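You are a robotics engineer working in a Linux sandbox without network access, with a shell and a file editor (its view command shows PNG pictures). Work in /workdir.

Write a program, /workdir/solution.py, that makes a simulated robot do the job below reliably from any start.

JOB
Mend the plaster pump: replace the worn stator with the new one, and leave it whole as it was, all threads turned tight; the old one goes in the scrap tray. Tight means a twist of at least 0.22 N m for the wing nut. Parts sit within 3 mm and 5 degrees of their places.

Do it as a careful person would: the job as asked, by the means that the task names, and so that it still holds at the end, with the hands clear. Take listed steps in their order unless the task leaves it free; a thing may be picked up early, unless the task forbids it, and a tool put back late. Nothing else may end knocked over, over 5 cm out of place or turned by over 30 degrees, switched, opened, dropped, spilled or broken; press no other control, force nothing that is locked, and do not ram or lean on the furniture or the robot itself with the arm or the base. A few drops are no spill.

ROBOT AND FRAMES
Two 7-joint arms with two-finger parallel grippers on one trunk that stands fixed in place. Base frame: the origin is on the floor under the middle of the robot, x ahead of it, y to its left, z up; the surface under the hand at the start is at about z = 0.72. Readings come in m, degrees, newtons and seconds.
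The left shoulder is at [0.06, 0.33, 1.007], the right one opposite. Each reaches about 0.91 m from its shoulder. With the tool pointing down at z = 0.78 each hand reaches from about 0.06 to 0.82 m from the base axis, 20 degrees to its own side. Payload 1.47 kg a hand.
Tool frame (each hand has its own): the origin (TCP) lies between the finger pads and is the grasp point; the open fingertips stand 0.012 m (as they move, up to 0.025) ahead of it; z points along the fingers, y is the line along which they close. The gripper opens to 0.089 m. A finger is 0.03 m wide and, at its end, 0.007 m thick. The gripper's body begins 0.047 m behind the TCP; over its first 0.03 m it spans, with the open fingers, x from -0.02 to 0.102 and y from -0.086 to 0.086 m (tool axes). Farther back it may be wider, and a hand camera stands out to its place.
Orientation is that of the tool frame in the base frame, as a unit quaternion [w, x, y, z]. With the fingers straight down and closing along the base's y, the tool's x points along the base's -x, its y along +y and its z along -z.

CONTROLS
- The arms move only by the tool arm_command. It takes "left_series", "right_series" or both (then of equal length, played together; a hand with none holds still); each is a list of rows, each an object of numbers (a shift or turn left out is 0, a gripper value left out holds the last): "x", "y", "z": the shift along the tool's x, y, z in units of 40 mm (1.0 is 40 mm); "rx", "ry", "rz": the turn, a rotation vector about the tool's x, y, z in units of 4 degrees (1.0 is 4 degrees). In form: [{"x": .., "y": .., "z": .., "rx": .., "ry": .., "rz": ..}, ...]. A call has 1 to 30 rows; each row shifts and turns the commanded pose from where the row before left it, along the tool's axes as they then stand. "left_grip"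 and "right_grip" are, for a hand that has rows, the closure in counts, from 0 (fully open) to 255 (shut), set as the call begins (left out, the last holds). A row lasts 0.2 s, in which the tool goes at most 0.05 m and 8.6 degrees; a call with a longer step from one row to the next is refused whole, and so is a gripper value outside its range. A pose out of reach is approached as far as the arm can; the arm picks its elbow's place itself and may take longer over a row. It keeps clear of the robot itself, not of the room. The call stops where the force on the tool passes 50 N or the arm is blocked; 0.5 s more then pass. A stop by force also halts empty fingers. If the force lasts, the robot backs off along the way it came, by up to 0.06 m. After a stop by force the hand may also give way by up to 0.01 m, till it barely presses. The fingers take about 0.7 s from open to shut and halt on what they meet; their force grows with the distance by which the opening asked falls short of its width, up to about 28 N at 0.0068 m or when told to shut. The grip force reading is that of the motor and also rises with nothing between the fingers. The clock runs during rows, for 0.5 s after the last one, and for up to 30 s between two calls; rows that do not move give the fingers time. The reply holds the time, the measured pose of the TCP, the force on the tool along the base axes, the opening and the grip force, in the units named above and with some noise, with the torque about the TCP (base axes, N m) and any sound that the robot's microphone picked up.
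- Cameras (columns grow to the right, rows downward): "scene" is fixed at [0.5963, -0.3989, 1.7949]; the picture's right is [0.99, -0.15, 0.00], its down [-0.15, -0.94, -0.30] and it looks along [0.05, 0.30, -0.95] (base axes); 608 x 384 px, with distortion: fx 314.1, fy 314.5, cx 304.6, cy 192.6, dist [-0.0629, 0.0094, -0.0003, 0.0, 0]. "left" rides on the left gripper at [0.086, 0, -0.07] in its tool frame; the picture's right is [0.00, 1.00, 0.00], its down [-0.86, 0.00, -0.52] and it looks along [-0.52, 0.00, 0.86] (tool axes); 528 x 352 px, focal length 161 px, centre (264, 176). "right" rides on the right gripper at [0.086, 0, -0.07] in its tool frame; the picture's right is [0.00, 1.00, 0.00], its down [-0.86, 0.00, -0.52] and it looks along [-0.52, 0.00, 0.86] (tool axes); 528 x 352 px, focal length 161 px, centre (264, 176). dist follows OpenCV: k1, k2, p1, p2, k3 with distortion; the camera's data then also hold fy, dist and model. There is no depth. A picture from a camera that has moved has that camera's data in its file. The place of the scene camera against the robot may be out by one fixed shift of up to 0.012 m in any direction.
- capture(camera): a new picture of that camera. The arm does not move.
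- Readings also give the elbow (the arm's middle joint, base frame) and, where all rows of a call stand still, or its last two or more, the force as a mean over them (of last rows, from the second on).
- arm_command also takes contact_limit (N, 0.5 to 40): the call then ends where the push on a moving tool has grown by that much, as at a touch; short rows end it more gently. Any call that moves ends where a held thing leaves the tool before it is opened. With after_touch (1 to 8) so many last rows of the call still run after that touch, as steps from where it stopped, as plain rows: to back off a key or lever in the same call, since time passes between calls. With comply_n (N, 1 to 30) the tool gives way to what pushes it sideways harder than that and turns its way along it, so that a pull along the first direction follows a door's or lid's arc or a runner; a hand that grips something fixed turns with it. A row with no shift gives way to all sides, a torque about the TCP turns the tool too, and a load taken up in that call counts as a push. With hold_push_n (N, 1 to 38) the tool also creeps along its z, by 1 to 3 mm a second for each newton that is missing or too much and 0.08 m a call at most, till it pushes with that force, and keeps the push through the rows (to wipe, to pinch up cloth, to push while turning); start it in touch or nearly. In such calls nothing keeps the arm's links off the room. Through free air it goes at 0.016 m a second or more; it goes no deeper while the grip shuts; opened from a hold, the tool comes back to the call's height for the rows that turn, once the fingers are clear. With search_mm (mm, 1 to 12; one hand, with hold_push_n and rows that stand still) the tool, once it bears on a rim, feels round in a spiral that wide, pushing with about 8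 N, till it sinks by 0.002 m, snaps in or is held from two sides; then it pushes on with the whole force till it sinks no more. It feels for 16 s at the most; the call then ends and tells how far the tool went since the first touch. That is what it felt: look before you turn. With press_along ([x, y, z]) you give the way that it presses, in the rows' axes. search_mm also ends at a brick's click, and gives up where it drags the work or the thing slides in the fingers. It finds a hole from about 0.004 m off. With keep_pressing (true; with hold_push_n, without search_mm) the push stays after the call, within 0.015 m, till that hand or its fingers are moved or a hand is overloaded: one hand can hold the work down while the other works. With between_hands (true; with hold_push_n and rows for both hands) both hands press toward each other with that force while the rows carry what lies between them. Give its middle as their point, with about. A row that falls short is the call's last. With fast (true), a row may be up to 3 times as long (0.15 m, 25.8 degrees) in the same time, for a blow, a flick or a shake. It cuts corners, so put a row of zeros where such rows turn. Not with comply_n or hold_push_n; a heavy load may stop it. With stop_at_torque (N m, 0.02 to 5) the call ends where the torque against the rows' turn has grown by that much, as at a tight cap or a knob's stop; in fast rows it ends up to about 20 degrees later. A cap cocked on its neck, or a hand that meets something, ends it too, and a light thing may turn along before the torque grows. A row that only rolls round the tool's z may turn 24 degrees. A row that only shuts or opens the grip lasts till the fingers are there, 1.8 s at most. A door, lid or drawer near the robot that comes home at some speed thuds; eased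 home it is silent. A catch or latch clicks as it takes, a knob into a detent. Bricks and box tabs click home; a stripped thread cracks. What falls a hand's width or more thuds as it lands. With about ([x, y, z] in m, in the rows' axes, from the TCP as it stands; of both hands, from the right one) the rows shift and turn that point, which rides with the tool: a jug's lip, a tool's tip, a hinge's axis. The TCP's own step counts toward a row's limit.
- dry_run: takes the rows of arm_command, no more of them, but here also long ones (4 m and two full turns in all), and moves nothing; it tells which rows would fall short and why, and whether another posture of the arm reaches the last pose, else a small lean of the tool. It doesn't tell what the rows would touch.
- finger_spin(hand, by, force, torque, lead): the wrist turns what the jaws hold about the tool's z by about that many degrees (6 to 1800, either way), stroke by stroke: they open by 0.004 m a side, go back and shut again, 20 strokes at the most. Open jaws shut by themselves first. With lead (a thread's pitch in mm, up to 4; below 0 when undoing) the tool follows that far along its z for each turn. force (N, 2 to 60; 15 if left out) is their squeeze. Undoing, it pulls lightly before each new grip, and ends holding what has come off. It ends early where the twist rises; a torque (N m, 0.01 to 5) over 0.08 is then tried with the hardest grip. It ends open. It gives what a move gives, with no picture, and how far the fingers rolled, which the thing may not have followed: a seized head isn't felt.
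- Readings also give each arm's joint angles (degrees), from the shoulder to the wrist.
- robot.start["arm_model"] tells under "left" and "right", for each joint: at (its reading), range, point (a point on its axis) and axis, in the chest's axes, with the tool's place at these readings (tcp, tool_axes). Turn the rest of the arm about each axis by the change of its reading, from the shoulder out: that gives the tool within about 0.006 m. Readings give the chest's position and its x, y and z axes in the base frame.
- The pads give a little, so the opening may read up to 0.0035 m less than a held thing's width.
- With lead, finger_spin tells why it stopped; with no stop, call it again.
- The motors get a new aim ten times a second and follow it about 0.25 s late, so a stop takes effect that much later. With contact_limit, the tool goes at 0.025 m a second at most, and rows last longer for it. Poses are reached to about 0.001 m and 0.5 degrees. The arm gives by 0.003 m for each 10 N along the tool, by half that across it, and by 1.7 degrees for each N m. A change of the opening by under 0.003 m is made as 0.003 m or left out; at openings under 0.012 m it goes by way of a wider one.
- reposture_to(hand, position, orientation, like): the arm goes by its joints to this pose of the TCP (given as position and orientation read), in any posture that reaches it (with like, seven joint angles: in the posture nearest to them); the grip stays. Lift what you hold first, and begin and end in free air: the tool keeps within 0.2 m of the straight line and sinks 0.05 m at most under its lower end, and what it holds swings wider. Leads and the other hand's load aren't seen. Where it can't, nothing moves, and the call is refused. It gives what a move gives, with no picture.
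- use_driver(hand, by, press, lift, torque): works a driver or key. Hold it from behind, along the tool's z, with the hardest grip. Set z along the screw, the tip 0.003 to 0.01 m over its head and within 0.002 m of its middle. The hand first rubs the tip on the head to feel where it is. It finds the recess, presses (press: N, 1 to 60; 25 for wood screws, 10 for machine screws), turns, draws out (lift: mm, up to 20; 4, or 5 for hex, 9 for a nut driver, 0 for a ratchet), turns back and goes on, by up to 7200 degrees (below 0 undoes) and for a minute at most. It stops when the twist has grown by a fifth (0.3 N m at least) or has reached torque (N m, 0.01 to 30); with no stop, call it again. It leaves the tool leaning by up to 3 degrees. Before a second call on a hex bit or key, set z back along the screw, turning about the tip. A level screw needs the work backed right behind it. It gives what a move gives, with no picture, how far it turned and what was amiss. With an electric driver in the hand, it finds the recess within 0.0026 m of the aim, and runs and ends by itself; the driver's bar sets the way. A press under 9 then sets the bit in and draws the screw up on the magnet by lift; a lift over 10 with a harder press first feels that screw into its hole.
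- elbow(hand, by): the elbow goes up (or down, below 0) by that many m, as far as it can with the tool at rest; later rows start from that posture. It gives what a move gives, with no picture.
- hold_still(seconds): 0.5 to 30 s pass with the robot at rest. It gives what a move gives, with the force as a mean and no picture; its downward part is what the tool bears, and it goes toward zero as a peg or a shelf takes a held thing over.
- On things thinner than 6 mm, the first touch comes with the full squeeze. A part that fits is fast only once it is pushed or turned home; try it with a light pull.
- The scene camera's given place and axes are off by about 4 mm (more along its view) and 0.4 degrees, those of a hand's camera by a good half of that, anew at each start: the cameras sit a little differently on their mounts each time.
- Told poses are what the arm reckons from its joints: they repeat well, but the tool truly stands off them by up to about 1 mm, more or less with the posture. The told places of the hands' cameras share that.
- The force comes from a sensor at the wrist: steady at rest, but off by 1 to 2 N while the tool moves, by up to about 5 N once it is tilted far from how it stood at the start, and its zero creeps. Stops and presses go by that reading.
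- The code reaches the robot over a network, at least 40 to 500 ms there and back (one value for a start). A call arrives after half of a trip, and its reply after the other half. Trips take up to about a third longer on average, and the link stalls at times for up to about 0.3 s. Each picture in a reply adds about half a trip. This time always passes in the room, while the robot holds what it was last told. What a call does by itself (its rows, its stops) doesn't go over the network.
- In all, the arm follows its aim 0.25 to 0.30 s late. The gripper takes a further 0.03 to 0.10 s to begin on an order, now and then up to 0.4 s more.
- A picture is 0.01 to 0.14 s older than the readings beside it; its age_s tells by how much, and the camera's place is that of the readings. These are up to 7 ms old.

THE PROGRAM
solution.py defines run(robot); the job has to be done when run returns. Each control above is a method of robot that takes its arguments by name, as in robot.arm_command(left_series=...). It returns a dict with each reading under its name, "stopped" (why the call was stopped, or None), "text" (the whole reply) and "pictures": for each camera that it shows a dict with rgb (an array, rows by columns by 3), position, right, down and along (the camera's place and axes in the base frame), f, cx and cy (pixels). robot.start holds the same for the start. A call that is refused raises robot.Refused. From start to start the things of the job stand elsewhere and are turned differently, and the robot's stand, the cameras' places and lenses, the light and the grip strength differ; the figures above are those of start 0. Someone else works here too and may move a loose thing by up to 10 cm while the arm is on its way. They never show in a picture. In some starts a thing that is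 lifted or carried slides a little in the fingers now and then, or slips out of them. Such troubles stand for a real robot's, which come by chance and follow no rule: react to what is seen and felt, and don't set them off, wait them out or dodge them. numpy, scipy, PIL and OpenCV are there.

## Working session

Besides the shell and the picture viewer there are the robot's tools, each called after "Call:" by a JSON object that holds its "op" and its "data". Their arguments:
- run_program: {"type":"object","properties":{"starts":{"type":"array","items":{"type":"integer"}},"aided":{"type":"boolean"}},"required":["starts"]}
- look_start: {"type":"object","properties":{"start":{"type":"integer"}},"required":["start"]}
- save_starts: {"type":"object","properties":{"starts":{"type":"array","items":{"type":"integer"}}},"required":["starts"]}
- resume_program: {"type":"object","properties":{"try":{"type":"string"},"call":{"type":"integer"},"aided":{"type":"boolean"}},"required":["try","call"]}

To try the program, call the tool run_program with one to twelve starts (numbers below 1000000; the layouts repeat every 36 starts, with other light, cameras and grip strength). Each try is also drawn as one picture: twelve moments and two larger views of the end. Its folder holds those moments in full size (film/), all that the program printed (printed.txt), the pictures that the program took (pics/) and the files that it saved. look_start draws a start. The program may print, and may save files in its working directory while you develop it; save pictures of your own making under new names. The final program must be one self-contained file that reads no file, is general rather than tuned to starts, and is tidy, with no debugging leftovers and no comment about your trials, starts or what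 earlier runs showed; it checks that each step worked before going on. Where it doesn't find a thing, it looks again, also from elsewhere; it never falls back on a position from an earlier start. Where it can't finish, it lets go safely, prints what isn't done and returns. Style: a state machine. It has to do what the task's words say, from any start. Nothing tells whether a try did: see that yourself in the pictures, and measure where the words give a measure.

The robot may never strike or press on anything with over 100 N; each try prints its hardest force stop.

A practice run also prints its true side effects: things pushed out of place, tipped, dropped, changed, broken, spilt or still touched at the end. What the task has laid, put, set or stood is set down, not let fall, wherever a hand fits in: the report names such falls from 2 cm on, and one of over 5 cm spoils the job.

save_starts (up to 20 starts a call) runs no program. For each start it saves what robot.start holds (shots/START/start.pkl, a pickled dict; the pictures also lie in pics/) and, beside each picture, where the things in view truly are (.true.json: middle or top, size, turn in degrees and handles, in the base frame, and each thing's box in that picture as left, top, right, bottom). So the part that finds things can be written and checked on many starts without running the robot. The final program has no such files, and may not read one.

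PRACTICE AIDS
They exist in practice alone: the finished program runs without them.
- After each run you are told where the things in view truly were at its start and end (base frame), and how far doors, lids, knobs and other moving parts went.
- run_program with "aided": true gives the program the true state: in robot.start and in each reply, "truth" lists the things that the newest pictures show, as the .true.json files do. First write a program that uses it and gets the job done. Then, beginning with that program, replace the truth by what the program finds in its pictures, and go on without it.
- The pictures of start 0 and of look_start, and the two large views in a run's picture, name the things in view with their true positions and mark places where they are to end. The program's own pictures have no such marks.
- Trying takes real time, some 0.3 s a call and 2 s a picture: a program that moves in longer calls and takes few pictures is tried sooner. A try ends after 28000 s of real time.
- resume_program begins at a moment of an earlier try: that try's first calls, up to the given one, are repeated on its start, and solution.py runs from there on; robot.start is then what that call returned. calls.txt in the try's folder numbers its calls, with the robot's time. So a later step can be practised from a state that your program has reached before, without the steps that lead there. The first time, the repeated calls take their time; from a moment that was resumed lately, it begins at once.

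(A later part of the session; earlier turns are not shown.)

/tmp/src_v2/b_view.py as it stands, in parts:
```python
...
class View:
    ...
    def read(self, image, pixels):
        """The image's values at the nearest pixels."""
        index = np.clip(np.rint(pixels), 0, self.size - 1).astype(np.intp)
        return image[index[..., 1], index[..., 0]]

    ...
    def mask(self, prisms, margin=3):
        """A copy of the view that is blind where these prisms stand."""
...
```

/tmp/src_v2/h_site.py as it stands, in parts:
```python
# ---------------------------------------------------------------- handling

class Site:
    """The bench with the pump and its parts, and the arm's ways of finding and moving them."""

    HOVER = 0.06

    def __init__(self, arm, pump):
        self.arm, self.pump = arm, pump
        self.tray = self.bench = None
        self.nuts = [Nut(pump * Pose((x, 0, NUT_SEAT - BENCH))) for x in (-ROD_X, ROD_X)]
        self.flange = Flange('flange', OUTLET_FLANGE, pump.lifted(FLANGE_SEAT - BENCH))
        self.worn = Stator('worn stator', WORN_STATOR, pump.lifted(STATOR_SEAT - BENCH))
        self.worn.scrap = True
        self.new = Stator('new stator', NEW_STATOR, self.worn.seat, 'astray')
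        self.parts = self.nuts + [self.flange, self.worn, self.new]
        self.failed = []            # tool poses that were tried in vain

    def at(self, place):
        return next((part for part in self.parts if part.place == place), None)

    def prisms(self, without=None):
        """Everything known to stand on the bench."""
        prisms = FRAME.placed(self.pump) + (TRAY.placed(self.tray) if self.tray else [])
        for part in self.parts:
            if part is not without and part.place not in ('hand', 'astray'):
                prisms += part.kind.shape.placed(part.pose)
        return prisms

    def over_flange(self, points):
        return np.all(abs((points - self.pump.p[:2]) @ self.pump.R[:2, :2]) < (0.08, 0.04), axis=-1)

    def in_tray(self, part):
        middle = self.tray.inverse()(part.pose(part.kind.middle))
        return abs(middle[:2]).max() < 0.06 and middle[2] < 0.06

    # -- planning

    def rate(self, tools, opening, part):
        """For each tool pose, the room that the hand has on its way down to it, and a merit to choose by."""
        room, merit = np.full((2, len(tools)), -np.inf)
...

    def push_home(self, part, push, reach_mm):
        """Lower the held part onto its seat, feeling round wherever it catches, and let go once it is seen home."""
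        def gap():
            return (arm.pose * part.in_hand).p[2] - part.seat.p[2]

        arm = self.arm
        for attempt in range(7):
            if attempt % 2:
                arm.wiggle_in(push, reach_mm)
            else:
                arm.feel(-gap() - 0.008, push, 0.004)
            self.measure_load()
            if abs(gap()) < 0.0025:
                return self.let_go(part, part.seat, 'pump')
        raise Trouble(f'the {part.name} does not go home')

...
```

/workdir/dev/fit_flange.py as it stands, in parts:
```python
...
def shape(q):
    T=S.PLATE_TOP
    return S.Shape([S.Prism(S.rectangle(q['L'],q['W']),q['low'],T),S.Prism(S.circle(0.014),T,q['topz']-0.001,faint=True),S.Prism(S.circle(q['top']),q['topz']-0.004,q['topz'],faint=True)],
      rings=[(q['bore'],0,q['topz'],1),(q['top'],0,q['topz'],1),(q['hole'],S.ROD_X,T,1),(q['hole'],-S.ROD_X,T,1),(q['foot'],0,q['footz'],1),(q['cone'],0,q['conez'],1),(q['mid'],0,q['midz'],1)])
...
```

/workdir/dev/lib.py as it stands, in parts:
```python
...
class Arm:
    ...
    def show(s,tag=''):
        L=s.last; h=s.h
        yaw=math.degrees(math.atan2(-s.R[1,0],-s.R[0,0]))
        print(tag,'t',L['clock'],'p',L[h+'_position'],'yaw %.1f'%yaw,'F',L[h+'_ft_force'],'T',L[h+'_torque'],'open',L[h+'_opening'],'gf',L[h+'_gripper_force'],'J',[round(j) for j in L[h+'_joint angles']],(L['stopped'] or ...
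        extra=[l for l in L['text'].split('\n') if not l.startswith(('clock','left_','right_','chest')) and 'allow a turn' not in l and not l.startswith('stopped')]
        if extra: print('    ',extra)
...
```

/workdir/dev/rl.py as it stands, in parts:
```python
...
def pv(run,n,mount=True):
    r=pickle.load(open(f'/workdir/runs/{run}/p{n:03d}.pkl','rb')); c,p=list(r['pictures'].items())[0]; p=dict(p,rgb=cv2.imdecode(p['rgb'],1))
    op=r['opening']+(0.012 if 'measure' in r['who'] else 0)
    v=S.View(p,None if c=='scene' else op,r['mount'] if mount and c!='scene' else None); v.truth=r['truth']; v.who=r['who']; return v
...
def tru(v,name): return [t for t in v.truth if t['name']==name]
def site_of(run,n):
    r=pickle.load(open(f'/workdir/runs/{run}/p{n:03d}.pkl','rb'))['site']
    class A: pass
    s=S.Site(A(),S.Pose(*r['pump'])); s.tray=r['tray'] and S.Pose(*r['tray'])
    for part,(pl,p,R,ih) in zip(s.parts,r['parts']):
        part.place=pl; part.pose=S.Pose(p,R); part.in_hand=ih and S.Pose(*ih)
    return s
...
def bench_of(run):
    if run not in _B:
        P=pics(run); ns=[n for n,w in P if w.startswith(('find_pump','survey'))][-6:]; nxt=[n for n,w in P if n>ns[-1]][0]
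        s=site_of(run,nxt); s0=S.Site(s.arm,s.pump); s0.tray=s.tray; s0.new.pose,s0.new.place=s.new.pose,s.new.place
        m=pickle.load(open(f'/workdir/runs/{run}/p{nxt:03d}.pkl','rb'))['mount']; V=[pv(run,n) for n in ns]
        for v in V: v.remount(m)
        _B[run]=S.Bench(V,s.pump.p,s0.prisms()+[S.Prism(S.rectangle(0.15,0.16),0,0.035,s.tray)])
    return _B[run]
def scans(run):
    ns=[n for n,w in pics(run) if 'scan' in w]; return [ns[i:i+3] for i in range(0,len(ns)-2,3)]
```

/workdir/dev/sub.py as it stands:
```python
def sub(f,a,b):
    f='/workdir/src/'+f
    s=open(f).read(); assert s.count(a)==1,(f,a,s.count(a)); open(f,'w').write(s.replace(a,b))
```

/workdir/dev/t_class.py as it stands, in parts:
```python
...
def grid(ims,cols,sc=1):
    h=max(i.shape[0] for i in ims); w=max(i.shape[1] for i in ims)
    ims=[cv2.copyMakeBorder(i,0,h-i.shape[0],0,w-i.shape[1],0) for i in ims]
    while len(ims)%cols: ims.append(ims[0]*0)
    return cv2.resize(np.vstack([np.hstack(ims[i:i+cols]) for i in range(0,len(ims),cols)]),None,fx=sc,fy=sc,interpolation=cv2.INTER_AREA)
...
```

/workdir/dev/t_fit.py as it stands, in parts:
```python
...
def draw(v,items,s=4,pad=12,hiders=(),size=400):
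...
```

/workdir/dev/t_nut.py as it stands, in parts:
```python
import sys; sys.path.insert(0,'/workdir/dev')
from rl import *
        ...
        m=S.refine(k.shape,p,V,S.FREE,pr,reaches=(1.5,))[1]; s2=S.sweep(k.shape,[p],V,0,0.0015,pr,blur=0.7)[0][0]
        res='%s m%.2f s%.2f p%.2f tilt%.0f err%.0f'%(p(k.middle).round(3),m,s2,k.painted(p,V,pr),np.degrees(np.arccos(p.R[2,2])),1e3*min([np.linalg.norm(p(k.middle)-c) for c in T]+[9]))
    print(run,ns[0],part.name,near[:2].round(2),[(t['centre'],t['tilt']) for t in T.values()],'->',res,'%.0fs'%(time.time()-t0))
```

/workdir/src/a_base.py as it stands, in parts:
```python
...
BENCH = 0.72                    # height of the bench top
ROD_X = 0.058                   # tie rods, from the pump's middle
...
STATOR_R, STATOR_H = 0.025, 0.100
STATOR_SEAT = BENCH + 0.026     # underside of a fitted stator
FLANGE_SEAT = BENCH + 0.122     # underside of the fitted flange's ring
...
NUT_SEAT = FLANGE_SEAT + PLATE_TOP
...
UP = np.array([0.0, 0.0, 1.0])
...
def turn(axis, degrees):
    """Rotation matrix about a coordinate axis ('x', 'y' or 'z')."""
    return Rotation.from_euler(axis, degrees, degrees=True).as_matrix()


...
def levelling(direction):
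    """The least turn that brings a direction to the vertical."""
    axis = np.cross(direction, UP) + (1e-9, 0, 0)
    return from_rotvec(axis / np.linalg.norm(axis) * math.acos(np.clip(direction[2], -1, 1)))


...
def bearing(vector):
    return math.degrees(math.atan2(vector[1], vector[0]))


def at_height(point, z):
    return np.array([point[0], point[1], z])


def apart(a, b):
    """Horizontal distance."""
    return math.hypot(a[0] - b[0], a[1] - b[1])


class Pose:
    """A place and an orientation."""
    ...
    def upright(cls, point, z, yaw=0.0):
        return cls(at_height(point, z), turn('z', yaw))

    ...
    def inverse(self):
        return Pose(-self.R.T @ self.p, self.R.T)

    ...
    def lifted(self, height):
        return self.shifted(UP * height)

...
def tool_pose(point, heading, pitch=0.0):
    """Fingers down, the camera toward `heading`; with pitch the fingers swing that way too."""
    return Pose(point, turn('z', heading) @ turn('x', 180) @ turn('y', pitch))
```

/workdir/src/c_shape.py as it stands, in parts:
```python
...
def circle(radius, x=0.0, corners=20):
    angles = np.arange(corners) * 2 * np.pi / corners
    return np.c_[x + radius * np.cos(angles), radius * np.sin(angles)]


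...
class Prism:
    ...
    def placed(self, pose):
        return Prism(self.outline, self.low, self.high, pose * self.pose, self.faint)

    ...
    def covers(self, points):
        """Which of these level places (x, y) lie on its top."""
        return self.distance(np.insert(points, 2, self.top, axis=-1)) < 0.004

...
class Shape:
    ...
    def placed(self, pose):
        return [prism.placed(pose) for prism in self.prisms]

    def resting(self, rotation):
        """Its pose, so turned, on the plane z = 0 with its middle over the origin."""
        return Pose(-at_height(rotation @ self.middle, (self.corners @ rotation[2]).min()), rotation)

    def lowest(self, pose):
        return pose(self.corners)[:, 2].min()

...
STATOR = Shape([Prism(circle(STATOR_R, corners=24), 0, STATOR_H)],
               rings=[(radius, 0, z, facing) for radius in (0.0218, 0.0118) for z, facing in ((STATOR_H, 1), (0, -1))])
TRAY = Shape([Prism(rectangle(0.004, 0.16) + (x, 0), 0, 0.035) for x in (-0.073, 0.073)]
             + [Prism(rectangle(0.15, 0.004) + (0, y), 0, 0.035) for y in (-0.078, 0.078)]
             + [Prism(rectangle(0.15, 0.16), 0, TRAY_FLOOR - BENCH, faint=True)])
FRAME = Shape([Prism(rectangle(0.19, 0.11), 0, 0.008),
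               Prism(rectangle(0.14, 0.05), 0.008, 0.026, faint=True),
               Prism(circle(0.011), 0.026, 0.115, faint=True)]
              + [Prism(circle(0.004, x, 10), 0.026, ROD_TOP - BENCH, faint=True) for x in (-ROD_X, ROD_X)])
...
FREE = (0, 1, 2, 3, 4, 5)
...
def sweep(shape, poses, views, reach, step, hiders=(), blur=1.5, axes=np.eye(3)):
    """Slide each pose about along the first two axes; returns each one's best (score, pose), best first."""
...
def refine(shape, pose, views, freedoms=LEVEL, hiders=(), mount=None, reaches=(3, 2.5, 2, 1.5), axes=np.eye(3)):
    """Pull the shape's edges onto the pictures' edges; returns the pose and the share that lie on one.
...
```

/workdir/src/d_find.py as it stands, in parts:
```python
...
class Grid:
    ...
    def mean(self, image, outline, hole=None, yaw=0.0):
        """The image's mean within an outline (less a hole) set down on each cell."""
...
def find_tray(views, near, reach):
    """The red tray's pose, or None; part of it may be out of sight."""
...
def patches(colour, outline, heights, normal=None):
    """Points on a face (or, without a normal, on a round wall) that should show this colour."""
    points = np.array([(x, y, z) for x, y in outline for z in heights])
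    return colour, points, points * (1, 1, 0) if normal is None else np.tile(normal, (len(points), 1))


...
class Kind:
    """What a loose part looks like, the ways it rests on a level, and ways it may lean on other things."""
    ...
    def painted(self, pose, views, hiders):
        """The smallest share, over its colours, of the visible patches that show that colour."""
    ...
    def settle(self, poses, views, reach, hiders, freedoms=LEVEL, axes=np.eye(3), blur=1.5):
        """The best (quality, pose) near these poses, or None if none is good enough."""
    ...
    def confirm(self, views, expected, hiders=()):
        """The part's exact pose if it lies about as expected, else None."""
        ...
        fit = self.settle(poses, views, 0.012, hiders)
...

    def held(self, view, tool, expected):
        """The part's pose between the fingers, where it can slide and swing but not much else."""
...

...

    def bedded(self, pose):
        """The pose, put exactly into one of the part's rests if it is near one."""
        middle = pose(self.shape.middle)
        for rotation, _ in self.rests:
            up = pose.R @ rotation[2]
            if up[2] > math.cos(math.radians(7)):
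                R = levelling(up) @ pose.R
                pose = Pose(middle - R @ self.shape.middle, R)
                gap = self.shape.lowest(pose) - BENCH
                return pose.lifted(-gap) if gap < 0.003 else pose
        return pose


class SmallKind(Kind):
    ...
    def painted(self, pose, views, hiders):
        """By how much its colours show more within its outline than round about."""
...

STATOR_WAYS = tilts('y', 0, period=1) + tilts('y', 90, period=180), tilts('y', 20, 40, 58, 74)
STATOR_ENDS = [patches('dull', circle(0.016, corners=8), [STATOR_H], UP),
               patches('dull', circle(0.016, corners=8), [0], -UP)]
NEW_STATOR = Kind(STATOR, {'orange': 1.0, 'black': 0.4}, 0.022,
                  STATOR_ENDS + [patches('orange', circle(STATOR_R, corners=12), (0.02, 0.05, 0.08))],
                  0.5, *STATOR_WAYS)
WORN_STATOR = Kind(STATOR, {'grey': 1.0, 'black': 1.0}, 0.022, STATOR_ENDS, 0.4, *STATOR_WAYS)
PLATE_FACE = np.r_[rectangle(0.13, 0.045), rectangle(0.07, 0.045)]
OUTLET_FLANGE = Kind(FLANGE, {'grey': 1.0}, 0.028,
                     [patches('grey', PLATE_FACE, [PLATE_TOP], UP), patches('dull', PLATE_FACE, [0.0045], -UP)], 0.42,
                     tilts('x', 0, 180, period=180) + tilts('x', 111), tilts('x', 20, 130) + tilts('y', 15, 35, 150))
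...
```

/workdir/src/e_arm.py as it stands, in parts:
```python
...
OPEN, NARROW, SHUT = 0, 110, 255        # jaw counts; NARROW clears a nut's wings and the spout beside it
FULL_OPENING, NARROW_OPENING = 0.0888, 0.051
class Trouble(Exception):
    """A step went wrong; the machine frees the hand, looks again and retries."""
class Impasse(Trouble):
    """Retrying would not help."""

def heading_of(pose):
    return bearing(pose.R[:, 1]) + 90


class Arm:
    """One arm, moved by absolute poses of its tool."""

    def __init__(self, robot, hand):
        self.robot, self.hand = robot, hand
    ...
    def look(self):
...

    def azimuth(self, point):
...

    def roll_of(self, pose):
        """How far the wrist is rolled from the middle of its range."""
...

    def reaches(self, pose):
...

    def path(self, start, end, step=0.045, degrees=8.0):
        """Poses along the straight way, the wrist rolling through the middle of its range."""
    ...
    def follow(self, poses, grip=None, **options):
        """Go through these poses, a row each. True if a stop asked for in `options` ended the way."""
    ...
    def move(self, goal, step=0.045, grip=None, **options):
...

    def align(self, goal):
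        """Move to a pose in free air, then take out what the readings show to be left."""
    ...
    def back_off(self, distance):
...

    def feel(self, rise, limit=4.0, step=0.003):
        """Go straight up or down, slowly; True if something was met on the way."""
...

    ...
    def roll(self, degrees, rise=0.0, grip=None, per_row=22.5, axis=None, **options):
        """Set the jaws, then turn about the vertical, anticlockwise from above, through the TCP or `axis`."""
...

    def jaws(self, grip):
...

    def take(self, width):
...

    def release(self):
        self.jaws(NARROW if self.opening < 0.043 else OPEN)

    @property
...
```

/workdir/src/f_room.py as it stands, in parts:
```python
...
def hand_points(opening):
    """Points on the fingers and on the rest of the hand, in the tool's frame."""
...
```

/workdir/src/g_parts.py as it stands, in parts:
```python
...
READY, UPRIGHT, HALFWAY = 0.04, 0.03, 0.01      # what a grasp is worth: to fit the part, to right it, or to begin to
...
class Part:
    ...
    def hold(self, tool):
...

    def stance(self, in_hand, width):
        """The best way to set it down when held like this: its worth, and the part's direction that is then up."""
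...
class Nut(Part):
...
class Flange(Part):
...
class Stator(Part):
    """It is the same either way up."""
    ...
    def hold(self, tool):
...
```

```bash
cd /workdir; cat >> src/g_parts.py <<'E'
class WornStator(Stator):
    stances = tuple(stance._replace(worth=UPRIGHT) for stance in Stator.stances)    # in the tray it may lie


E
python3 - <<'E'
import sys; sys.path.insert(0,'/workdir/dev')
from sub import sub
sub('e_arm.py','''def heading_of(pose):
    return bearing(pose.R[:, 1]) + 90
''','''def heading_of(pose):
    return bearing(pose.R[:, 1]) + 90


def released(width):
    """How wide the jaws open round a thing of this width."""
    return NARROW_OPENING if width < 0.043 else FULL_OPENING
''')
sub('e_arm.py','''    def release(self):
        self.jaws(NARROW if self.opening < 0.043 else OPEN)
''','''    def open_round(self, width):
        self.jaws(NARROW if released(width) < FULL_OPENING else OPEN)

    def release(self):
        self.open_round(self.opening)
''')
s=open('/workdir/src/h_site.py').read()
tail=s[s.index('    def push_home'):]
head='''# ---------------------------------------------------------------- handling

class Site:
    """The bench with the pump and its parts, and the arm's ways of finding and moving them."""

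    HOVER = 0.06

    def __init__(self, arm, pump):
        self.arm, self.pump = arm, pump
        self.tray = self.bench = None
        self.nuts = [Nut(pump * Pose((x, 0, NUT_SEAT - BENCH))) for x in (-ROD_X, ROD_X)]
        self.flange = Flange('flange', OUTLET_FLANGE, pump.lifted(FLANGE_SEAT - BENCH))
        self.worn = WornStator('worn stator', WORN_STATOR, pump.lifted(STATOR_SEAT - BENCH))
        self.new = Stator('new stator', NEW_STATOR, self.worn.seat, 'astray')
        self.parts = self.nuts + [self.flange, self.worn, self.new]
        self.failed = []            # tool poses that were tried in vain

    def at(self, place):
        return next((part for part in self.parts if part.place == place), None)

    def prisms(self, without=None):
        """Everything known to stand on the bench."""
        prisms = FRAME.placed(self.pump) + (TRAY.placed(self.tray) if self.tray else [])
        for part in self.parts:
            if part is not without and part.place not in ('hand', 'astray'):
                prisms += part.shape.placed(part.pose)
        return prisms

    def in_tray(self, part):
        body = (self.tray.inverse() * part.pose)(part.shape.body)
        return abs(body[body[:, 2] < 0.03, :2]).max(initial=0) < 0.085 and body[:, 2].min() < 0.012 \\
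            and abs(body[:, :2].mean(0)).max() < 0.058

    # -- planning

    def rate(self, tools, widths, part):
        """For each tool pose, the room that the open hand has on its ways in and out, and a merit to choose by."""
        room, merit = np.full((2, len(tools)), -np.inf)
        usable = [i for i, tool in enumerate(tools)
                  if self.arm.reaches(tool) and self.arm.reaches(Pose(at_height(tool.p, 0.98), tool.R))]
        if usable:
            tools, prisms = [tools[i] for i in usable], self.prisms(part)
            hands = [hand_points(released(width)) for width in np.broadcast_to(widths, room.shape)[usable]]
            fingers, body = (np.array([tool(hand[k]) for tool, hand in zip(tools, hands)]) for k in (0, 1))
            back = np.array([[-self.HOVER * tool.R[:, 2]] for tool in tools])
            rooms = [self.bench.room(points + shift, prisms) + slack for points, slack in ((fingers, 0.006), (body, 0))
                     for shift in (0, 0.04 * UP, back, back + 0.04 * UP)]
            room[usable] = np.min(rooms + [body[..., 2].min(1) - BENCH], axis=0)
            repeats = [sum(apart(tool.p, other.p) < 0.015 and np.trace(tool.R.T @ other.R) > 2.95
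                           for other in self.failed) for tool in tools]
            merit[usable] = (np.minimum(room[usable], 0.02) + 8 * np.minimum(room[usable] - 0.004, 0)
                             - [0.0002 * tool.lean + 0.00003 * abs(self.arm.roll_of(tool)) + 0.02 * count
                                for tool, count in zip(tools, repeats)])
        return room, merit

    def best_grasp(self, part):
        grasps = [grasp for grasp in part.grasps(part.pose) if part.place != 'pump' or grasp.worth == READY]
        room, merit = self.rate([grasp.tool for grasp in grasps], [grasp.width for grasp in grasps], part)
        if not np.any(room > -0.015):
            raise Trouble(f'the hand cannot get at the {part.name}')
        return grasps[np.argmax(merit + [1.5 * grasp.worth - 0.1 * apart(grasp.tool.p, part.middle) for grasp in grasps])]

    def rest_for(self, part):
        """The best way to set the held part down: its worth, and the part's pose on the plane z = 0."""
        worth, up = part.stance(part.in_hand, self.arm.opening)
        return worth, part.shape.resting(levelling(up))

    def parking(self, part, worth, rest):
        """A pose for the held part on bare bench near the pump, with room to put it down and take it better."""
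        steps = np.arange(-0.3, 0.31, 0.025)
        spots = self.pump(np.array([(x, y, 0) for x in steps for y in steps]))
        spots = [spot for spot in spots[self.bench.footing(spots) > 0.04]
                 if apart(spot, self.arm.shoulder) < 0.66 and apart(spot, self.tray.p) > 0.1]
        poses = [Pose.upright(spot, BENCH, yaw) * rest for spot in spots for yaw in range(0, 360, 30)]
        points = np.array([pose(part.shape.body) for pose in poses])
        room, footing = self.bench.room(points, self.prisms()), self.bench.footing(points).min(1)
        keep = np.flatnonzero((room > 0.015) & (footing > 0.015))
        others = [other.pose.p for other in self.parts if other.place == 'bench']
        hand_room, merit = self.rate([poses[i] * part.in_hand.inverse() for i in keep], self.arm.opening, part)
        merit += [0.5 * room[i] + 0.2 * min(footing[i], 0.09) - 0.08 * apart(poses[i].p, self.pump.p)
                  + 0.15 * min([0.09] + [apart(poses[i].p, other) for other in others]) for i in keep]
        lying = part.kind.bedded(rest.lifted(BENCH), 45)
        better = [] if worth >= UPRIGHT else [grasp for grasp in part.grasps(lying) if grasp.worth >= UPRIGHT]
        for index in np.argsort(-merit)[:200]:
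            pose = poses[keep[index]]
            carry = pose * rest.lifted(BENCH).inverse()
            if hand_room[index] > 0 and (not better or self.rate([carry * grasp.tool for grasp in better],
                                                                 [grasp.width for grasp in better], part)[0].max() > 0.004):
                return pose
        raise Trouble(f'there is no room to put the {part.name} down')

    def travel(self, goal, exactly=True):
        """Up, across and down to a pose, crossing as low as leaves room and feeling the way where it is unsure."""
        arm, load, prisms = self.arm, self.at('hand'), self.prisms()
        start = arm.aim
        points = hand = np.concatenate(hand_points(arm.opening))
        if load:
            points = np.r_[hand, load.in_hand(load.shape.body)]
        height = max(start.p[2], goal.p[2])
        short = apart(start.p, goal.p) < 0.015 and np.trace(start.R.T @ goal.R) > 2.9
        while True:
            ends = [Pose(at_height(pose.p, height), pose.R) for pose in (start, goal)]
            swept = np.array([pose(points) for pose in ends[:1] + arm.path(*ends, step=0.015)])
            if short or height > 1.1 or (swept[:, :len(hand), 2].min() > BENCH + STATOR_H + 0.015
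                                         and self.bench.room(swept, prisms).min() > 0.018):
                break
            height += 0.01
        step = 0.03 if load else 0.045
        way = arm.path(start, ends[0], step) + [ends[0]] + arm.path(*ends, step) + [ends[1]]
        if self.bench.room(goal(points), []) > 0:
            arm.follow(way + arm.path(ends[1], goal, step))
        elif arm.follow(way) or arm.move(goal, 0.005, contact_limit=5):
            raise Trouble('the hand met something on its way down')
        if exactly:
            arm.align(goal)

    # -- looking

    def scan(self, point):
        """Three views all round from over a point, or from as near to it as the arm gets."""
        arm = self.arm
        distance = apart(point, arm.shoulder)
        spot = arm.shoulder + (point - arm.shoulder) * np.clip(distance, 0.25, 0.63) / distance
        spot[2] = 0.97 if self.bench.footing(spot) > 0.03 else 1.03
        way = -1 if arm.roll_of(arm.aim) > 0 else 1
        self.travel(tool_pose(spot, arm.azimuth(spot) - 120 * way), exactly=False)
        arm.jaws(OPEN)
        views = [arm.look()]
        for _ in range(2):
            arm.roll(120 * way)
            views.append(arm.look())
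        return views

    def update_tray(self, views):
        """True if these views show that the tray has been moved."""
        tray = find_tray([view.mask(FRAME.placed(self.pump)) for view in views], self.tray.p, 0.15)
        moved = tray is not None and apart(tray.p, self.tray.p) > 0.012
        if moved:
            self.tray = tray
        return moved

    def search(self, part, views, near, reach):
        """The part's pose in these views: on the bench, on another thing, or on or over its seat; else None."""
        def odds(points):
            weight = np.interp(self.bench.footing(points), [-0.1, -0.04, 0.003, 0.008], [0.1, 0.35, 0.35, 1])
            for spot in part.not_at:
                weight = weight * np.where(np.linalg.norm(points - spot[:2], axis=-1) < 0.02, 0.6, 1)
            return weight / (1 + (np.linalg.norm(points - near[:2], axis=-1) / reach) ** 2)

        kind, prisms = part.kind, self.prisms(part)
        spots = kind.spots(views, near, 1.5 * reach, BENCH, prisms, odds)
        for ledge in (prism for prism in prisms if prism.is_ledge):
            spots += kind.spots(views, ledge.corners.mean(0), 0.12, ledge.top, prisms,
                                lambda points: odds(points) * ledge.covers(points))[:2]
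        spots.sort(key=lambda spot: -spot[0])
        fits = [fit for rank, (_, spot) in enumerate(spots[:8])
                for fit in kind.fits(views, spot, kind.rests + kind.leans * (rank < 4), prisms)]
        if not isinstance(part, Nut):
            fits += filter(None, [kind.settle([part.seat.lifted(height) for height in np.arange(0, 0.09, 0.006)],
                                              views, kind.girth, prisms, FREE)])
        best = max(fits, key=lambda fit: fit[0] * odds(fit[1](part.shape.middle)[:2]), default=None)
        return best and kind.bedded(best[1])

    def find(self, part):
        """Look for a part from over its last place, then from all round the pump."""
        lookouts = [part.middle] + list(self.pump([(0, -0.2, 0), (-0.2, 0, 0), (0.2, 0, 0), (0, 0.1, 0),
                                                   (0.3, -0.25, 0), (-0.25, -0.25, 0)]))
        for point in lookouts:
            views = self.scan(point)
            self.update_tray(views)
            pose = self.search(part, views, point, 0.3)
            if pose and apart(pose.p, point) > 0.13:
                part.not_at.append(pose.p)
                pose = self.search(part, self.scan(pose.p), pose.p, 0.1)
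            if pose:
                part.pose = pose
                return
        raise Impasse(f'the {part.name} is not to be found')

    def measure_load(self):
        """See how the held part sits between the fingers now; a nut is hidden by them."""
        arm, part = self.arm, self.at('hand')
        if not isinstance(part, Nut):
            pose = part.kind.held(arm.look(), arm.pose, arm.pose * part.in_hand)
            if pose:
                part.in_hand = arm.pose.inverse() * pose

    # -- moving parts

    def close_in(self, part):
        """Lower the open fingers round a part, after a last look at a loose one; gives the grasp."""
        arm, back, loose = self.arm, Pose((0, 0, -self.HOVER)), part.place != 'pump'
        if loose:
            part.place = 'astray'
            part.not_at.append(part.middle)
        grasp = self.best_grasp(part)
        tool = grasp.tool
        self.failed.append(tool)
        self.travel(tool * back, exactly=not loose)
        if loose:
            seen = part.kind.confirm([arm.look()], part.pose, self.prisms(part))
            if not seen:
                raise Trouble(f'the {part.name} is not where it was')
            if isinstance(part, Stator) and part.stands:
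                seen = Pose(seen.p, part.pose.R)
            tool, part.pose = seen * part.pose.inverse() * tool, seen
            arm.align(tool * back)
        if arm.move(tool, 0.005, jaws_round(grasp.width), contact_limit=5):
            if np.linalg.norm(arm.pose.p - tool.p) > 0.003:
                raise Trouble(f'the fingers met something on the way to the {part.name}')
            arm.back_off(0.002)
        self.failed.pop()
        return grasp

    def pick(self, part):
        """Take a part and raise it a little. True if it is held so that it can go onto the pump."""
        grasp = self.close_in(part)
        self.arm.take(grasp.width)
        part.hold(self.arm.pose)
        if part is self.flange and self.worn.place == 'pump' and apart(part.pose.p, part.seat.p) < 0.002:
            self.measure_load()
            part.seat = self.arm.pose * part.in_hand
        if self.arm.feel(0.03, 15, 0.005):
            self.let_go(part, part.pose, 'astray')
            raise Trouble(f'the {part.name} does not come free')
        return grasp.worth == READY

    def let_go(self, part, pose, place):
        """Open the fingers where the part now stands and draw the hand back."""
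        self.arm.release()
        part.pose, part.place = pose, place
        self.arm.back_off(self.HOVER)

    def put_down(self, part, pose, place):
        """Carry the held part over a pose and lower it until it bears."""
        arm = self.arm
        self.failed.append(pose * part.in_hand.inverse())
        self.travel(pose.lifted(0.045) * part.in_hand.inverse(), exactly=False)
        self.measure_load()
        tool = pose * part.in_hand.inverse()
        arm.align(tool.lifted(0.025))
        if not arm.feel(-0.035, step=0.002) or arm.pose.p[2] > tool.p[2] + 0.016:
            raise Trouble(f'the {part.name} found no footing')
        self.failed.pop()
        self.let_go(part, part.kind.bedded(pose, 45), place)

    def park(self, part):
        worth, rest = self.rest_for(part)
        self.put_down(part, self.parking(part, worth, rest), 'bench' if worth == UPRIGHT else 'astray')

    def over_seat(self, part, height):
        """Hold the part straight over its seat; False if the way it is held leaves the hand no room there."""
        yaws = range(0, 360, 15 if isinstance(part, Stator) else 180)
        seats = [part.seat * Pose((0, 0, 0), turn('z', yaw)) for yaw in yaws]
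        for spare in (0.012, 0.0):
            self.measure_load()
            tools = [seat * part.in_hand.inverse() for seat in seats]
            room, merit = self.rate(tools, self.arm.opening, part)
            index = np.argmax(merit) if spare else index
            if room[index] < 0.002 or tools[index].lean > 35:
                return False
            self.travel(tools[index].lifted(height + spare), exactly=not spare)
        return True

'''
open('/workdir/src/h_site.py','w').write(head+tail)
sub('e_arm.py','''    return NARROW_OPENING if width < 0.043 else FULL_OPENING
''','''    return NARROW_OPENING if width < 0.043 else FULL_OPENING


def jaws_round(width):
    return OPEN if released(width) == FULL_OPENING else NARROW
''')
sub('e_arm.py','''    def open_round(self, width):
        self.jaws(NARROW if released(width) < FULL_OPENING else OPEN)

    def release(self):
        self.open_round(self.opening)
''','''    def release(self):
        self.jaws(jaws_round(self.opening))
''')
sub('d_find.py','''    def bedded(self, pose):
        """The pose, put exactly into one of the part's rests if it is near one."""
        middle = pose(self.shape.middle)
        for rotation, _ in self.rests:
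            up = pose.R @ rotation[2]
            if up[2] > math.cos(math.radians(7)):
                R = levelling(up) @ pose.R
                pose = Pose(middle - R @ self.shape.middle, R)
                gap = self.shape.lowest(pose) - BENCH
                return pose.lifted(-gap) if gap < 0.003 else pose
        return pose
''','''    def bedded(self, pose, degrees=7):
        """The pose, put exactly into the nearest of the part's rests if that is within so many degrees."""
        up = max((pose.R @ up for up in self.ups(pose)), key=lambda up: up[2])
        if up[2] < math.cos(math.radians(degrees)):
            return pose
        R = levelling(up) @ pose.R
        level = self.shape.lowest(pose)
        return Pose(at_height(pose(self.shape.middle), level if level > BENCH + 0.003 else BENCH)) * self.shape.resting(R)

    def ups(self, pose):
        """The part's directions that are up in its rests; it looks the same after half a turn about its z."""
        return [rotation[2] * (sign, sign, 1) for rotation, _ in self.rests for sign in (1, -1)]
''')
sub('d_find.py','''STATOR_WAYS =''','''class RoundKind(Kind):
    """A part that stands on either end and lies on any side."""

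    def ups(self, pose):
        side = pose.R[2] * (1, 1, 0) + (1e-9, 0, 0)
        return [UP, -UP, side / np.linalg.norm(side)]


STATOR_WAYS =''')
sub('d_find.py','''NEW_STATOR = Kind(STATOR, {'orange': 1.0, 'black': 0.4}, 0.022,
                  STATOR_ENDS + [patches('orange', circle(STATOR_R, corners=12), (0.02, 0.05, 0.08))],
                  0.5, *STATOR_WAYS)
WORN_STATOR = Kind(''','''NEW_STATOR = RoundKind(STATOR, {'orange': 1.0, 'black': 0.4}, 0.022,
                       STATOR_ENDS + [patches('orange', circle(STATOR_R, corners=12), (0.02, 0.05, 0.08))],
                       0.5, *STATOR_WAYS)
WORN_STATOR = RoundKind(''')
E
sed -i 's/k\.middle/k.shape.middle/g' dev/t_nut.py; sed -i 's/+\[S.Prism(S.rectangle(0.15,0.16),0,0.035,s.tray)\]//' dev/rl.py
cat > dev/t_search.py <<'E'
import sys; sys.path.insert(0,'/workdir/dev')
from rl import *
N={'flange':'outlet flange'}
def case(run,n0):
    ns=[x for x in scans(run) if x[0]>=n0][0]
    s=site_of(run,ns[0]); part=s.at('astray') or s.worn
    V=[pv(run,n) for n in ns]; s.bench=bench_of(run)
    T={tuple(t['centre']):t for v in V for t in tru(v,N.get(part.name,part.name))}
    return ns,s,part,V,T
def one(run,n0,show=None):
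    ns,s,part,V,T=case(run,n0); k=part.kind
    near=np.mean([v.camera.p for v in V],0); t0=time.time(); old=s.tray; mv=s.update_tray(V)
    p=s.search(part,V,near,0.3); pr=s.prisms(part); res='none'; dt=time.time()-t0
    if p:
        m=S.refine(k.shape,p,V,S.FREE,pr,reaches=(1.5,))[1]; s2=S.sweep(k.shape,[p],V,0,0.0015,pr,blur=0.7)[0][0]
        res='%s m%.2f s%.2f p%.2f tilt%.0f err%.0f'%(p(k.shape.middle).round(3),m,s2,k.painted(p,V,pr),np.degrees(np.arccos(np.clip(p.R[2,2],-1,1))),1e3*min([np.linalg.norm(p(k.shape.middle)-c) for c in T]+[9]))
    print(run,ns[0],part.name,near[:2].round(2),[(t['centre'],t['tilt']) for t in T.values()],'->',res,'tray moved %.0f'%(1e3*S.apart(old.p,s.tray.p)) if mv else '','%.0fs'%dt,flush=True)
    if show is not None:
        for v in V:
            if p: show.append(draw(v,[(k.shape,p)],hiders=pr,size=260,pad=25))
            elif T: show.append(draw(v,[(k.shape,S.Pose(np.array(list(T)[0])-k.shape.middle))],size=260,pad=35,hiders=k.shape.placed(S.Pose(np.array(list(T)[0])-k.shape.middle+(0,0,0.02)))))
    return p
if __name__=='__main__':
    ims=[]
    for a in sys.argv[1:]:
        r,n=a.split(':'); one(r if '_' in r else '019_start'+r,int(n),ims)
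    cv2.imwrite('/tmp/a.png',grid(ims,6))
E
python3 dev/t_search.py 10:194 11:237 12:111 13:202 14:97 15:286 16:110 17:84
```

```text
019_start10 199 flange [ 0.66 -0.21] [([0.46, -0.441, 0.747], 0)] -> none  34s
019_start11 242 new stator [0.61 0.32] [([0.859, 0.27, 0.744], 90)] -> none  11s
019_start12 116 worn stator [ 0.52 -0.  ] [([0.539, 0.078, 0.766], 67)] -> none tray moved 18 14s
019_start13 207 flange [ 0.65 -0.28] [([0.488, -0.296, 0.744], 111)] -> none  33s
019_start14 102 flange [0.56 0.3 ] [([0.582, 0.336, 0.747], 122)] -> none  32s
019_start15 291 flange [0.69 0.24] [([0.689, 0.151, 0.744], 111)] -> none  29s
019_start16 115 worn stator [ 0.59 -0.07] [([0.733, -0.115, 0.745], 90)] -> none  14s
019_start17 89 wing nut [ 0.63 -0.16] [([0.604, -0.322, 0.731], 0), ([0.66, -0.208, 0.907], 0)] -> [ 0.66  -0.207  0.907] m0.84 s0.40 p1.14 tilt0 err1  12s
```

View /tmp/a.png

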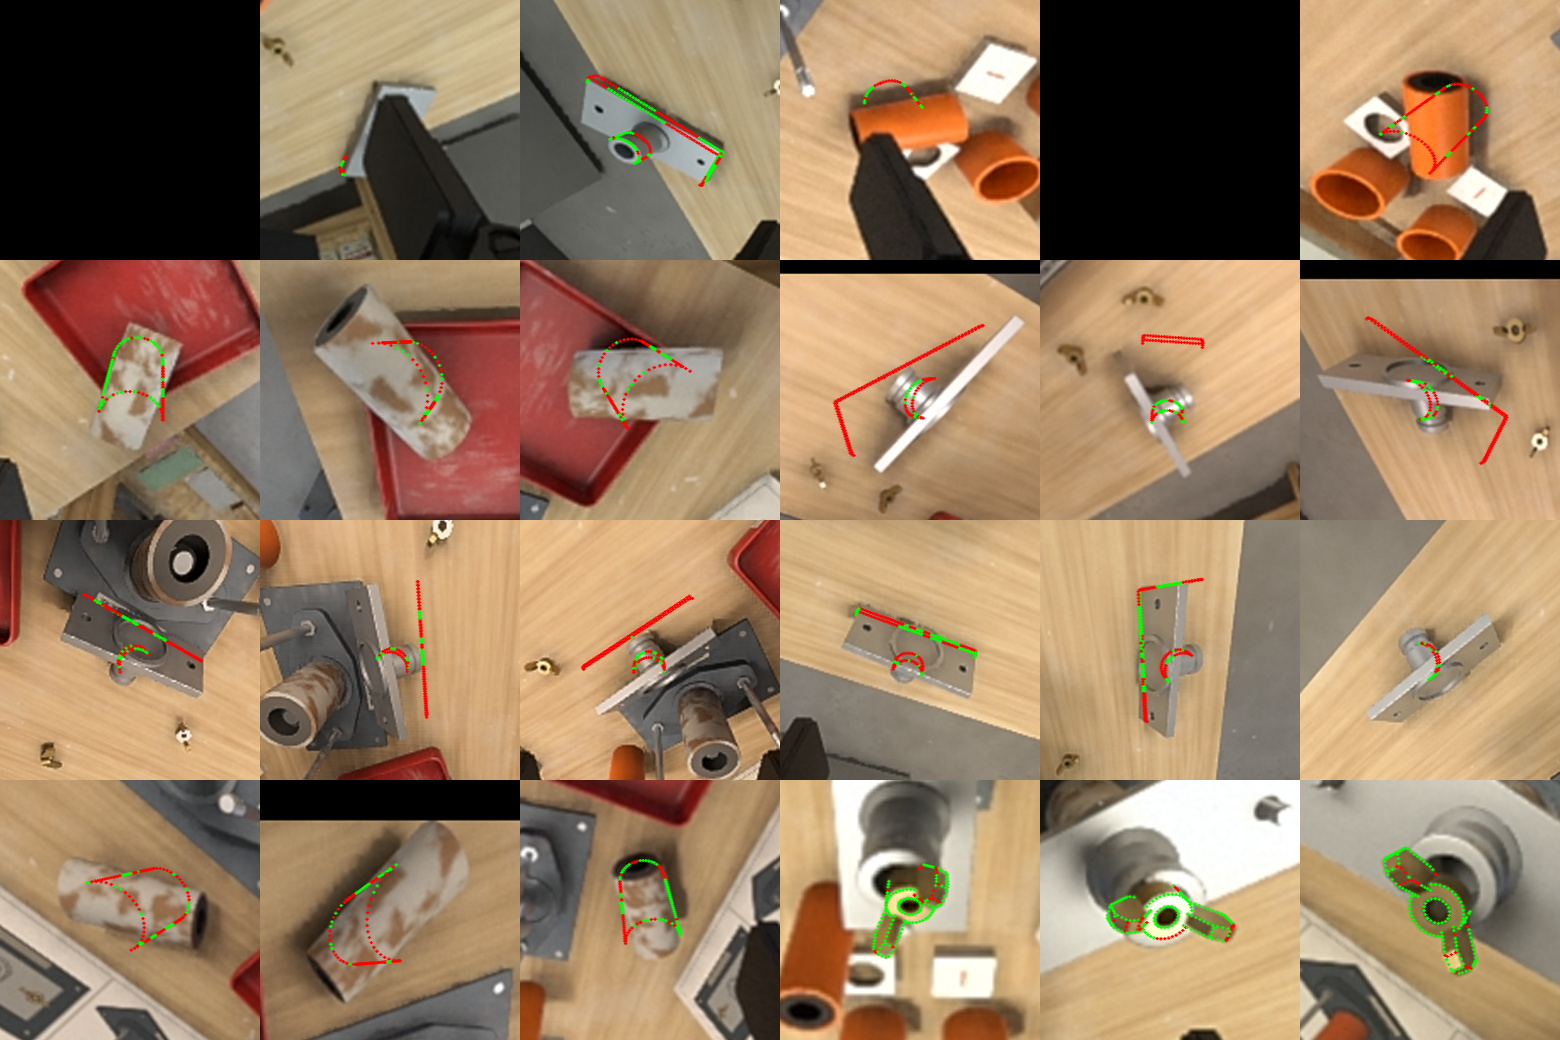

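```bash
cd /workdir; cat > dev/t_dbg.py <<'E'
from t_search import *
ims=[]
for a in sys.argv[1:]:
    r,n=a.split(':'); ns,s,part,V,T=case(r if '_' in r else '019_start'+r,int(n)); k=part.kind; c=np.array(list(T)[0]); s.update_tray(V)
    near=np.mean([v.camera.p for v in V],0); pr=s.prisms(part)
    odds=lambda P: np.interp(s.bench.footing(P), [-0.1, -0.04, 0.003, 0.008], [0.1, 0.35, 0.35, 1])/(1+(np.linalg.norm(P-near[:2],axis=-1)/0.3)**2)
    print(a,part.name,[('%.2f'%w,int(1e3*S.apart(p,c))) for w,p in k.spots(V,near,0.45,0.72,pr,odds)])
    best=None
    for rot,per in k.rests+k.leans:
        poses=[S.Pose.upright(c,0.72,y)*k.shape.resting(rot) for y in np.arange(0,per,12)]
        sc,p=S.sweep(k.shape,poses,V,1.3*k.girth,0.003,pr)[0]
        p,m=S.refine(k.shape,p,V,S.FREE,pr,reaches=np.arange(3,1.4,-0.5)); s2=S.sweep(k.shape,[p],V,0,0.003,pr,blur=0.7)[0][0]
        if s2>0.15: print('   tilt %3.0f sweep %.2f m %.2f s %.2f paint %.2f err %.0f tilt %.0f low %.3f pen %.3f'%(np.degrees(np.arccos(rot[2,2])),sc,m,s2,k.painted(p,V,pr),1e3*np.linalg.norm(p(k.shape.middle)-c),np.degrees(np.arccos(np.clip(p.R[2,2],-1,1))),k.shape.lowest(p),min(q.distance(p(k.shape.corners)).min() for q in pr)))
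        if best is None or s2>best[0]: best=(s2,p)
    ims+=[draw(v,[(k.shape,best[1])],hiders=pr,size=260,pad=10) for v in V]
cv2.imwrite('/tmp/a.png',grid(ims,6))
E
cd dev; python3 t_dbg.py 10:194 11:237 12:111 13:202 14:97 15:286 16:110
```

```text
10:194 flange [('0.43', 288), ('0.39', 331), ('0.36', 52), ('0.35', 412), ('0.33', 260), ('0.26', 355)]
   tilt   0 sweep 0.39 m 0.89 s 0.61 paint 1.00 err 4 tilt 0 low 0.717 pen 0.101
   tilt 180 sweep 0.31 m 0.46 s 0.39 paint 1.00 err 30 tilt 179 low 0.713 pen 0.073
   tilt 111 sweep 0.25 m 0.58 s 0.40 paint 0.88 err 15 tilt 114 low 0.706 pen 0.098
   tilt  20 sweep 0.29 m 0.45 s 0.42 paint 1.00 err 13 tilt 22 low 0.713 pen 0.086
   tilt 130 sweep 0.29 m 0.35 s 0.31 paint 1.00 err 32 tilt 133 low 0.718 pen 0.129
   tilt  15 sweep 0.33 m 0.59 s 0.48 paint 1.00 err 23 tilt 14 low 0.718 pen 0.071
   tilt  35 sweep 0.39 m 0.47 s 0.38 paint 1.00 err 57 tilt 35 low 0.725 pen 0.080
   tilt 150 sweep 0.25 m 0.42 s 0.41 paint 0.71 err 51 tilt 151 low 0.721 pen 0.067
11:237 new stator [('0.49', 29), ('0.38', 34), ('0.26', 222), ('0.24', 151), ('0.23', 322), ('0.23', 96)]
   tilt   0 sweep 0.22 m 0.36 s 0.23 paint 0.53 err 38 tilt 4 low 0.709 pen 0.098
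   tilt  90 sweep 0.49 m 0.89 s 0.72 paint 0.25 err 3 tilt 88 low 0.719 pen 0.094
   tilt  20 sweep 0.28 m 0.44 s 0.35 paint 0.00 err 45 tilt 20 low 0.726 pen 0.142
   tilt  40 sweep 0.29 m 0.59 s 0.34 paint 0.17 err 36 tilt 42 low 0.718 pen 0.097
   tilt  58 sweep 0.38 m 0.52 s 0.38 paint 0.94 err 23 tilt 57 low 0.714 pen 0.094
   tilt  74 sweep 0.42 m 0.68 s 0.67 paint 1.00 err 4 tilt 72 low 0.701 pen 0.101
12:111 worn stator [('0.99', 156), ('0.57', 205), ('0.53', 181), ('0.47', 6), ('0.46', 160), ('0.44', 266)]
   tilt  90 sweep 0.27 m 0.56 s 0.40 paint 0.00 err 15 tilt 86 low 0.723 pen -0.001
   tilt  20 sweep 0.13 m 0.41 s 0.21 paint 0.50 err 7 tilt 22 low 0.716 pen -0.002
   tilt  40 sweep 0.20 m 0.42 s 0.29 paint 0.50 err 8 tilt 44 low 0.720 pen -0.002
   tilt  58 sweep 0.34 m 0.82 s 0.56 paint 1.00 err 2 tilt 65 low 0.724 pen -0.000
   tilt  74 sweep 0.42 m 0.91 s 0.69 paint 1.00 err 1 tilt 69 low 0.724 pen 0.000
13:202 flange [('0.53', 207), ('0.44', 8), ('0.38', 371), ('0.37', 189), ('0.31', 275), ('0.26', 472)]
   tilt 180 sweep 0.15 m 0.35 s 0.27 paint 0.38 err 46 tilt 161 low 0.720 pen 0.030
   tilt 111 sweep 0.22 m 0.82 s 0.45 paint 0.25 err 3 tilt 113 low 0.721 pen 0.029
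   tilt 130 sweep 0.16 m 0.25 s 0.18 paint 0.33 err 7 tilt 131 low 0.721 pen 0.031
   tilt  15 sweep 0.10 m 0.19 s 0.15 paint 0.30 err 50 tilt 16 low 0.720 pen 0.014
   tilt 150 sweep 0.16 m 0.24 s 0.21 paint 0.29 err 37 tilt 149 low 0.719 pen 0.009
14:97 flange [('0.78', 22), ('0.61', 77), ('0.33', 79), ('0.27', 260), ('0.26', 238), ('0.24', 255)]
   tilt 180 sweep 0.18 m 0.41 s 0.20 paint 0.92 err 38 tilt 178 low 0.720 pen -0.008
   tilt 111 sweep 0.26 m 0.61 s 0.32 paint 1.00 err 2 tilt 114 low 0.720 pen -0.004
   tilt 130 sweep 0.23 m 0.63 s 0.30 paint 1.00 err 3 tilt 126 low 0.721 pen 0.002
   tilt 150 sweep 0.17 m 0.40 s 0.23 paint 0.96 err 35 tilt 153 low 0.720 pen -0.005
15:286 flange [('0.50', 229), ('0.30', 6), ('0.29', 314), ('0.28', 250), ('0.24', 504), ('0.24', 292)]
   tilt 180 sweep 0.16 m 0.34 s 0.20 paint 0.46 err 25 tilt 173 low 0.722 pen 0.123
   tilt 111 sweep 0.23 m 0.93 s 0.46 paint 0.00 err 2 tilt 111 low 0.720 pen 0.094
   tilt 130 sweep 0.16 m 0.41 s 0.22 paint 0.00 err 14 tilt 129 low 0.715 pen 0.082
   tilt 150 sweep 0.12 m 0.31 s 0.17 paint 0.38 err 30 tilt 151 low 0.720 pen 0.123
16:110 worn stator [('1.07', 117), ('0.73', 76), ('0.59', 377), ('0.49', 164), ('0.49', 313), ('0.44', 319)]
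   tilt  90 sweep 0.41 m 0.86 s 0.64 paint 1.00 err 1 tilt 91 low 0.720 pen 0.022
   tilt  20 sweep 0.16 m 0.36 s 0.19 paint 0.33 err 29 tilt 22 low 0.716 pen 0.028
   tilt  40 sweep 0.17 m 0.38 s 0.19 paint 0.43 err 33 tilt 39 low 0.719 pen 0.022
   tilt  58 sweep 0.28 m 0.45 s 0.38 paint 1.00 err 21 tilt 64 low 0.721 pen 0.027
   tilt  74 sweep 0.32 m 0.47 s 0.38 paint 1.00 err 11 tilt 74 low 0.718 pen 0.022
```

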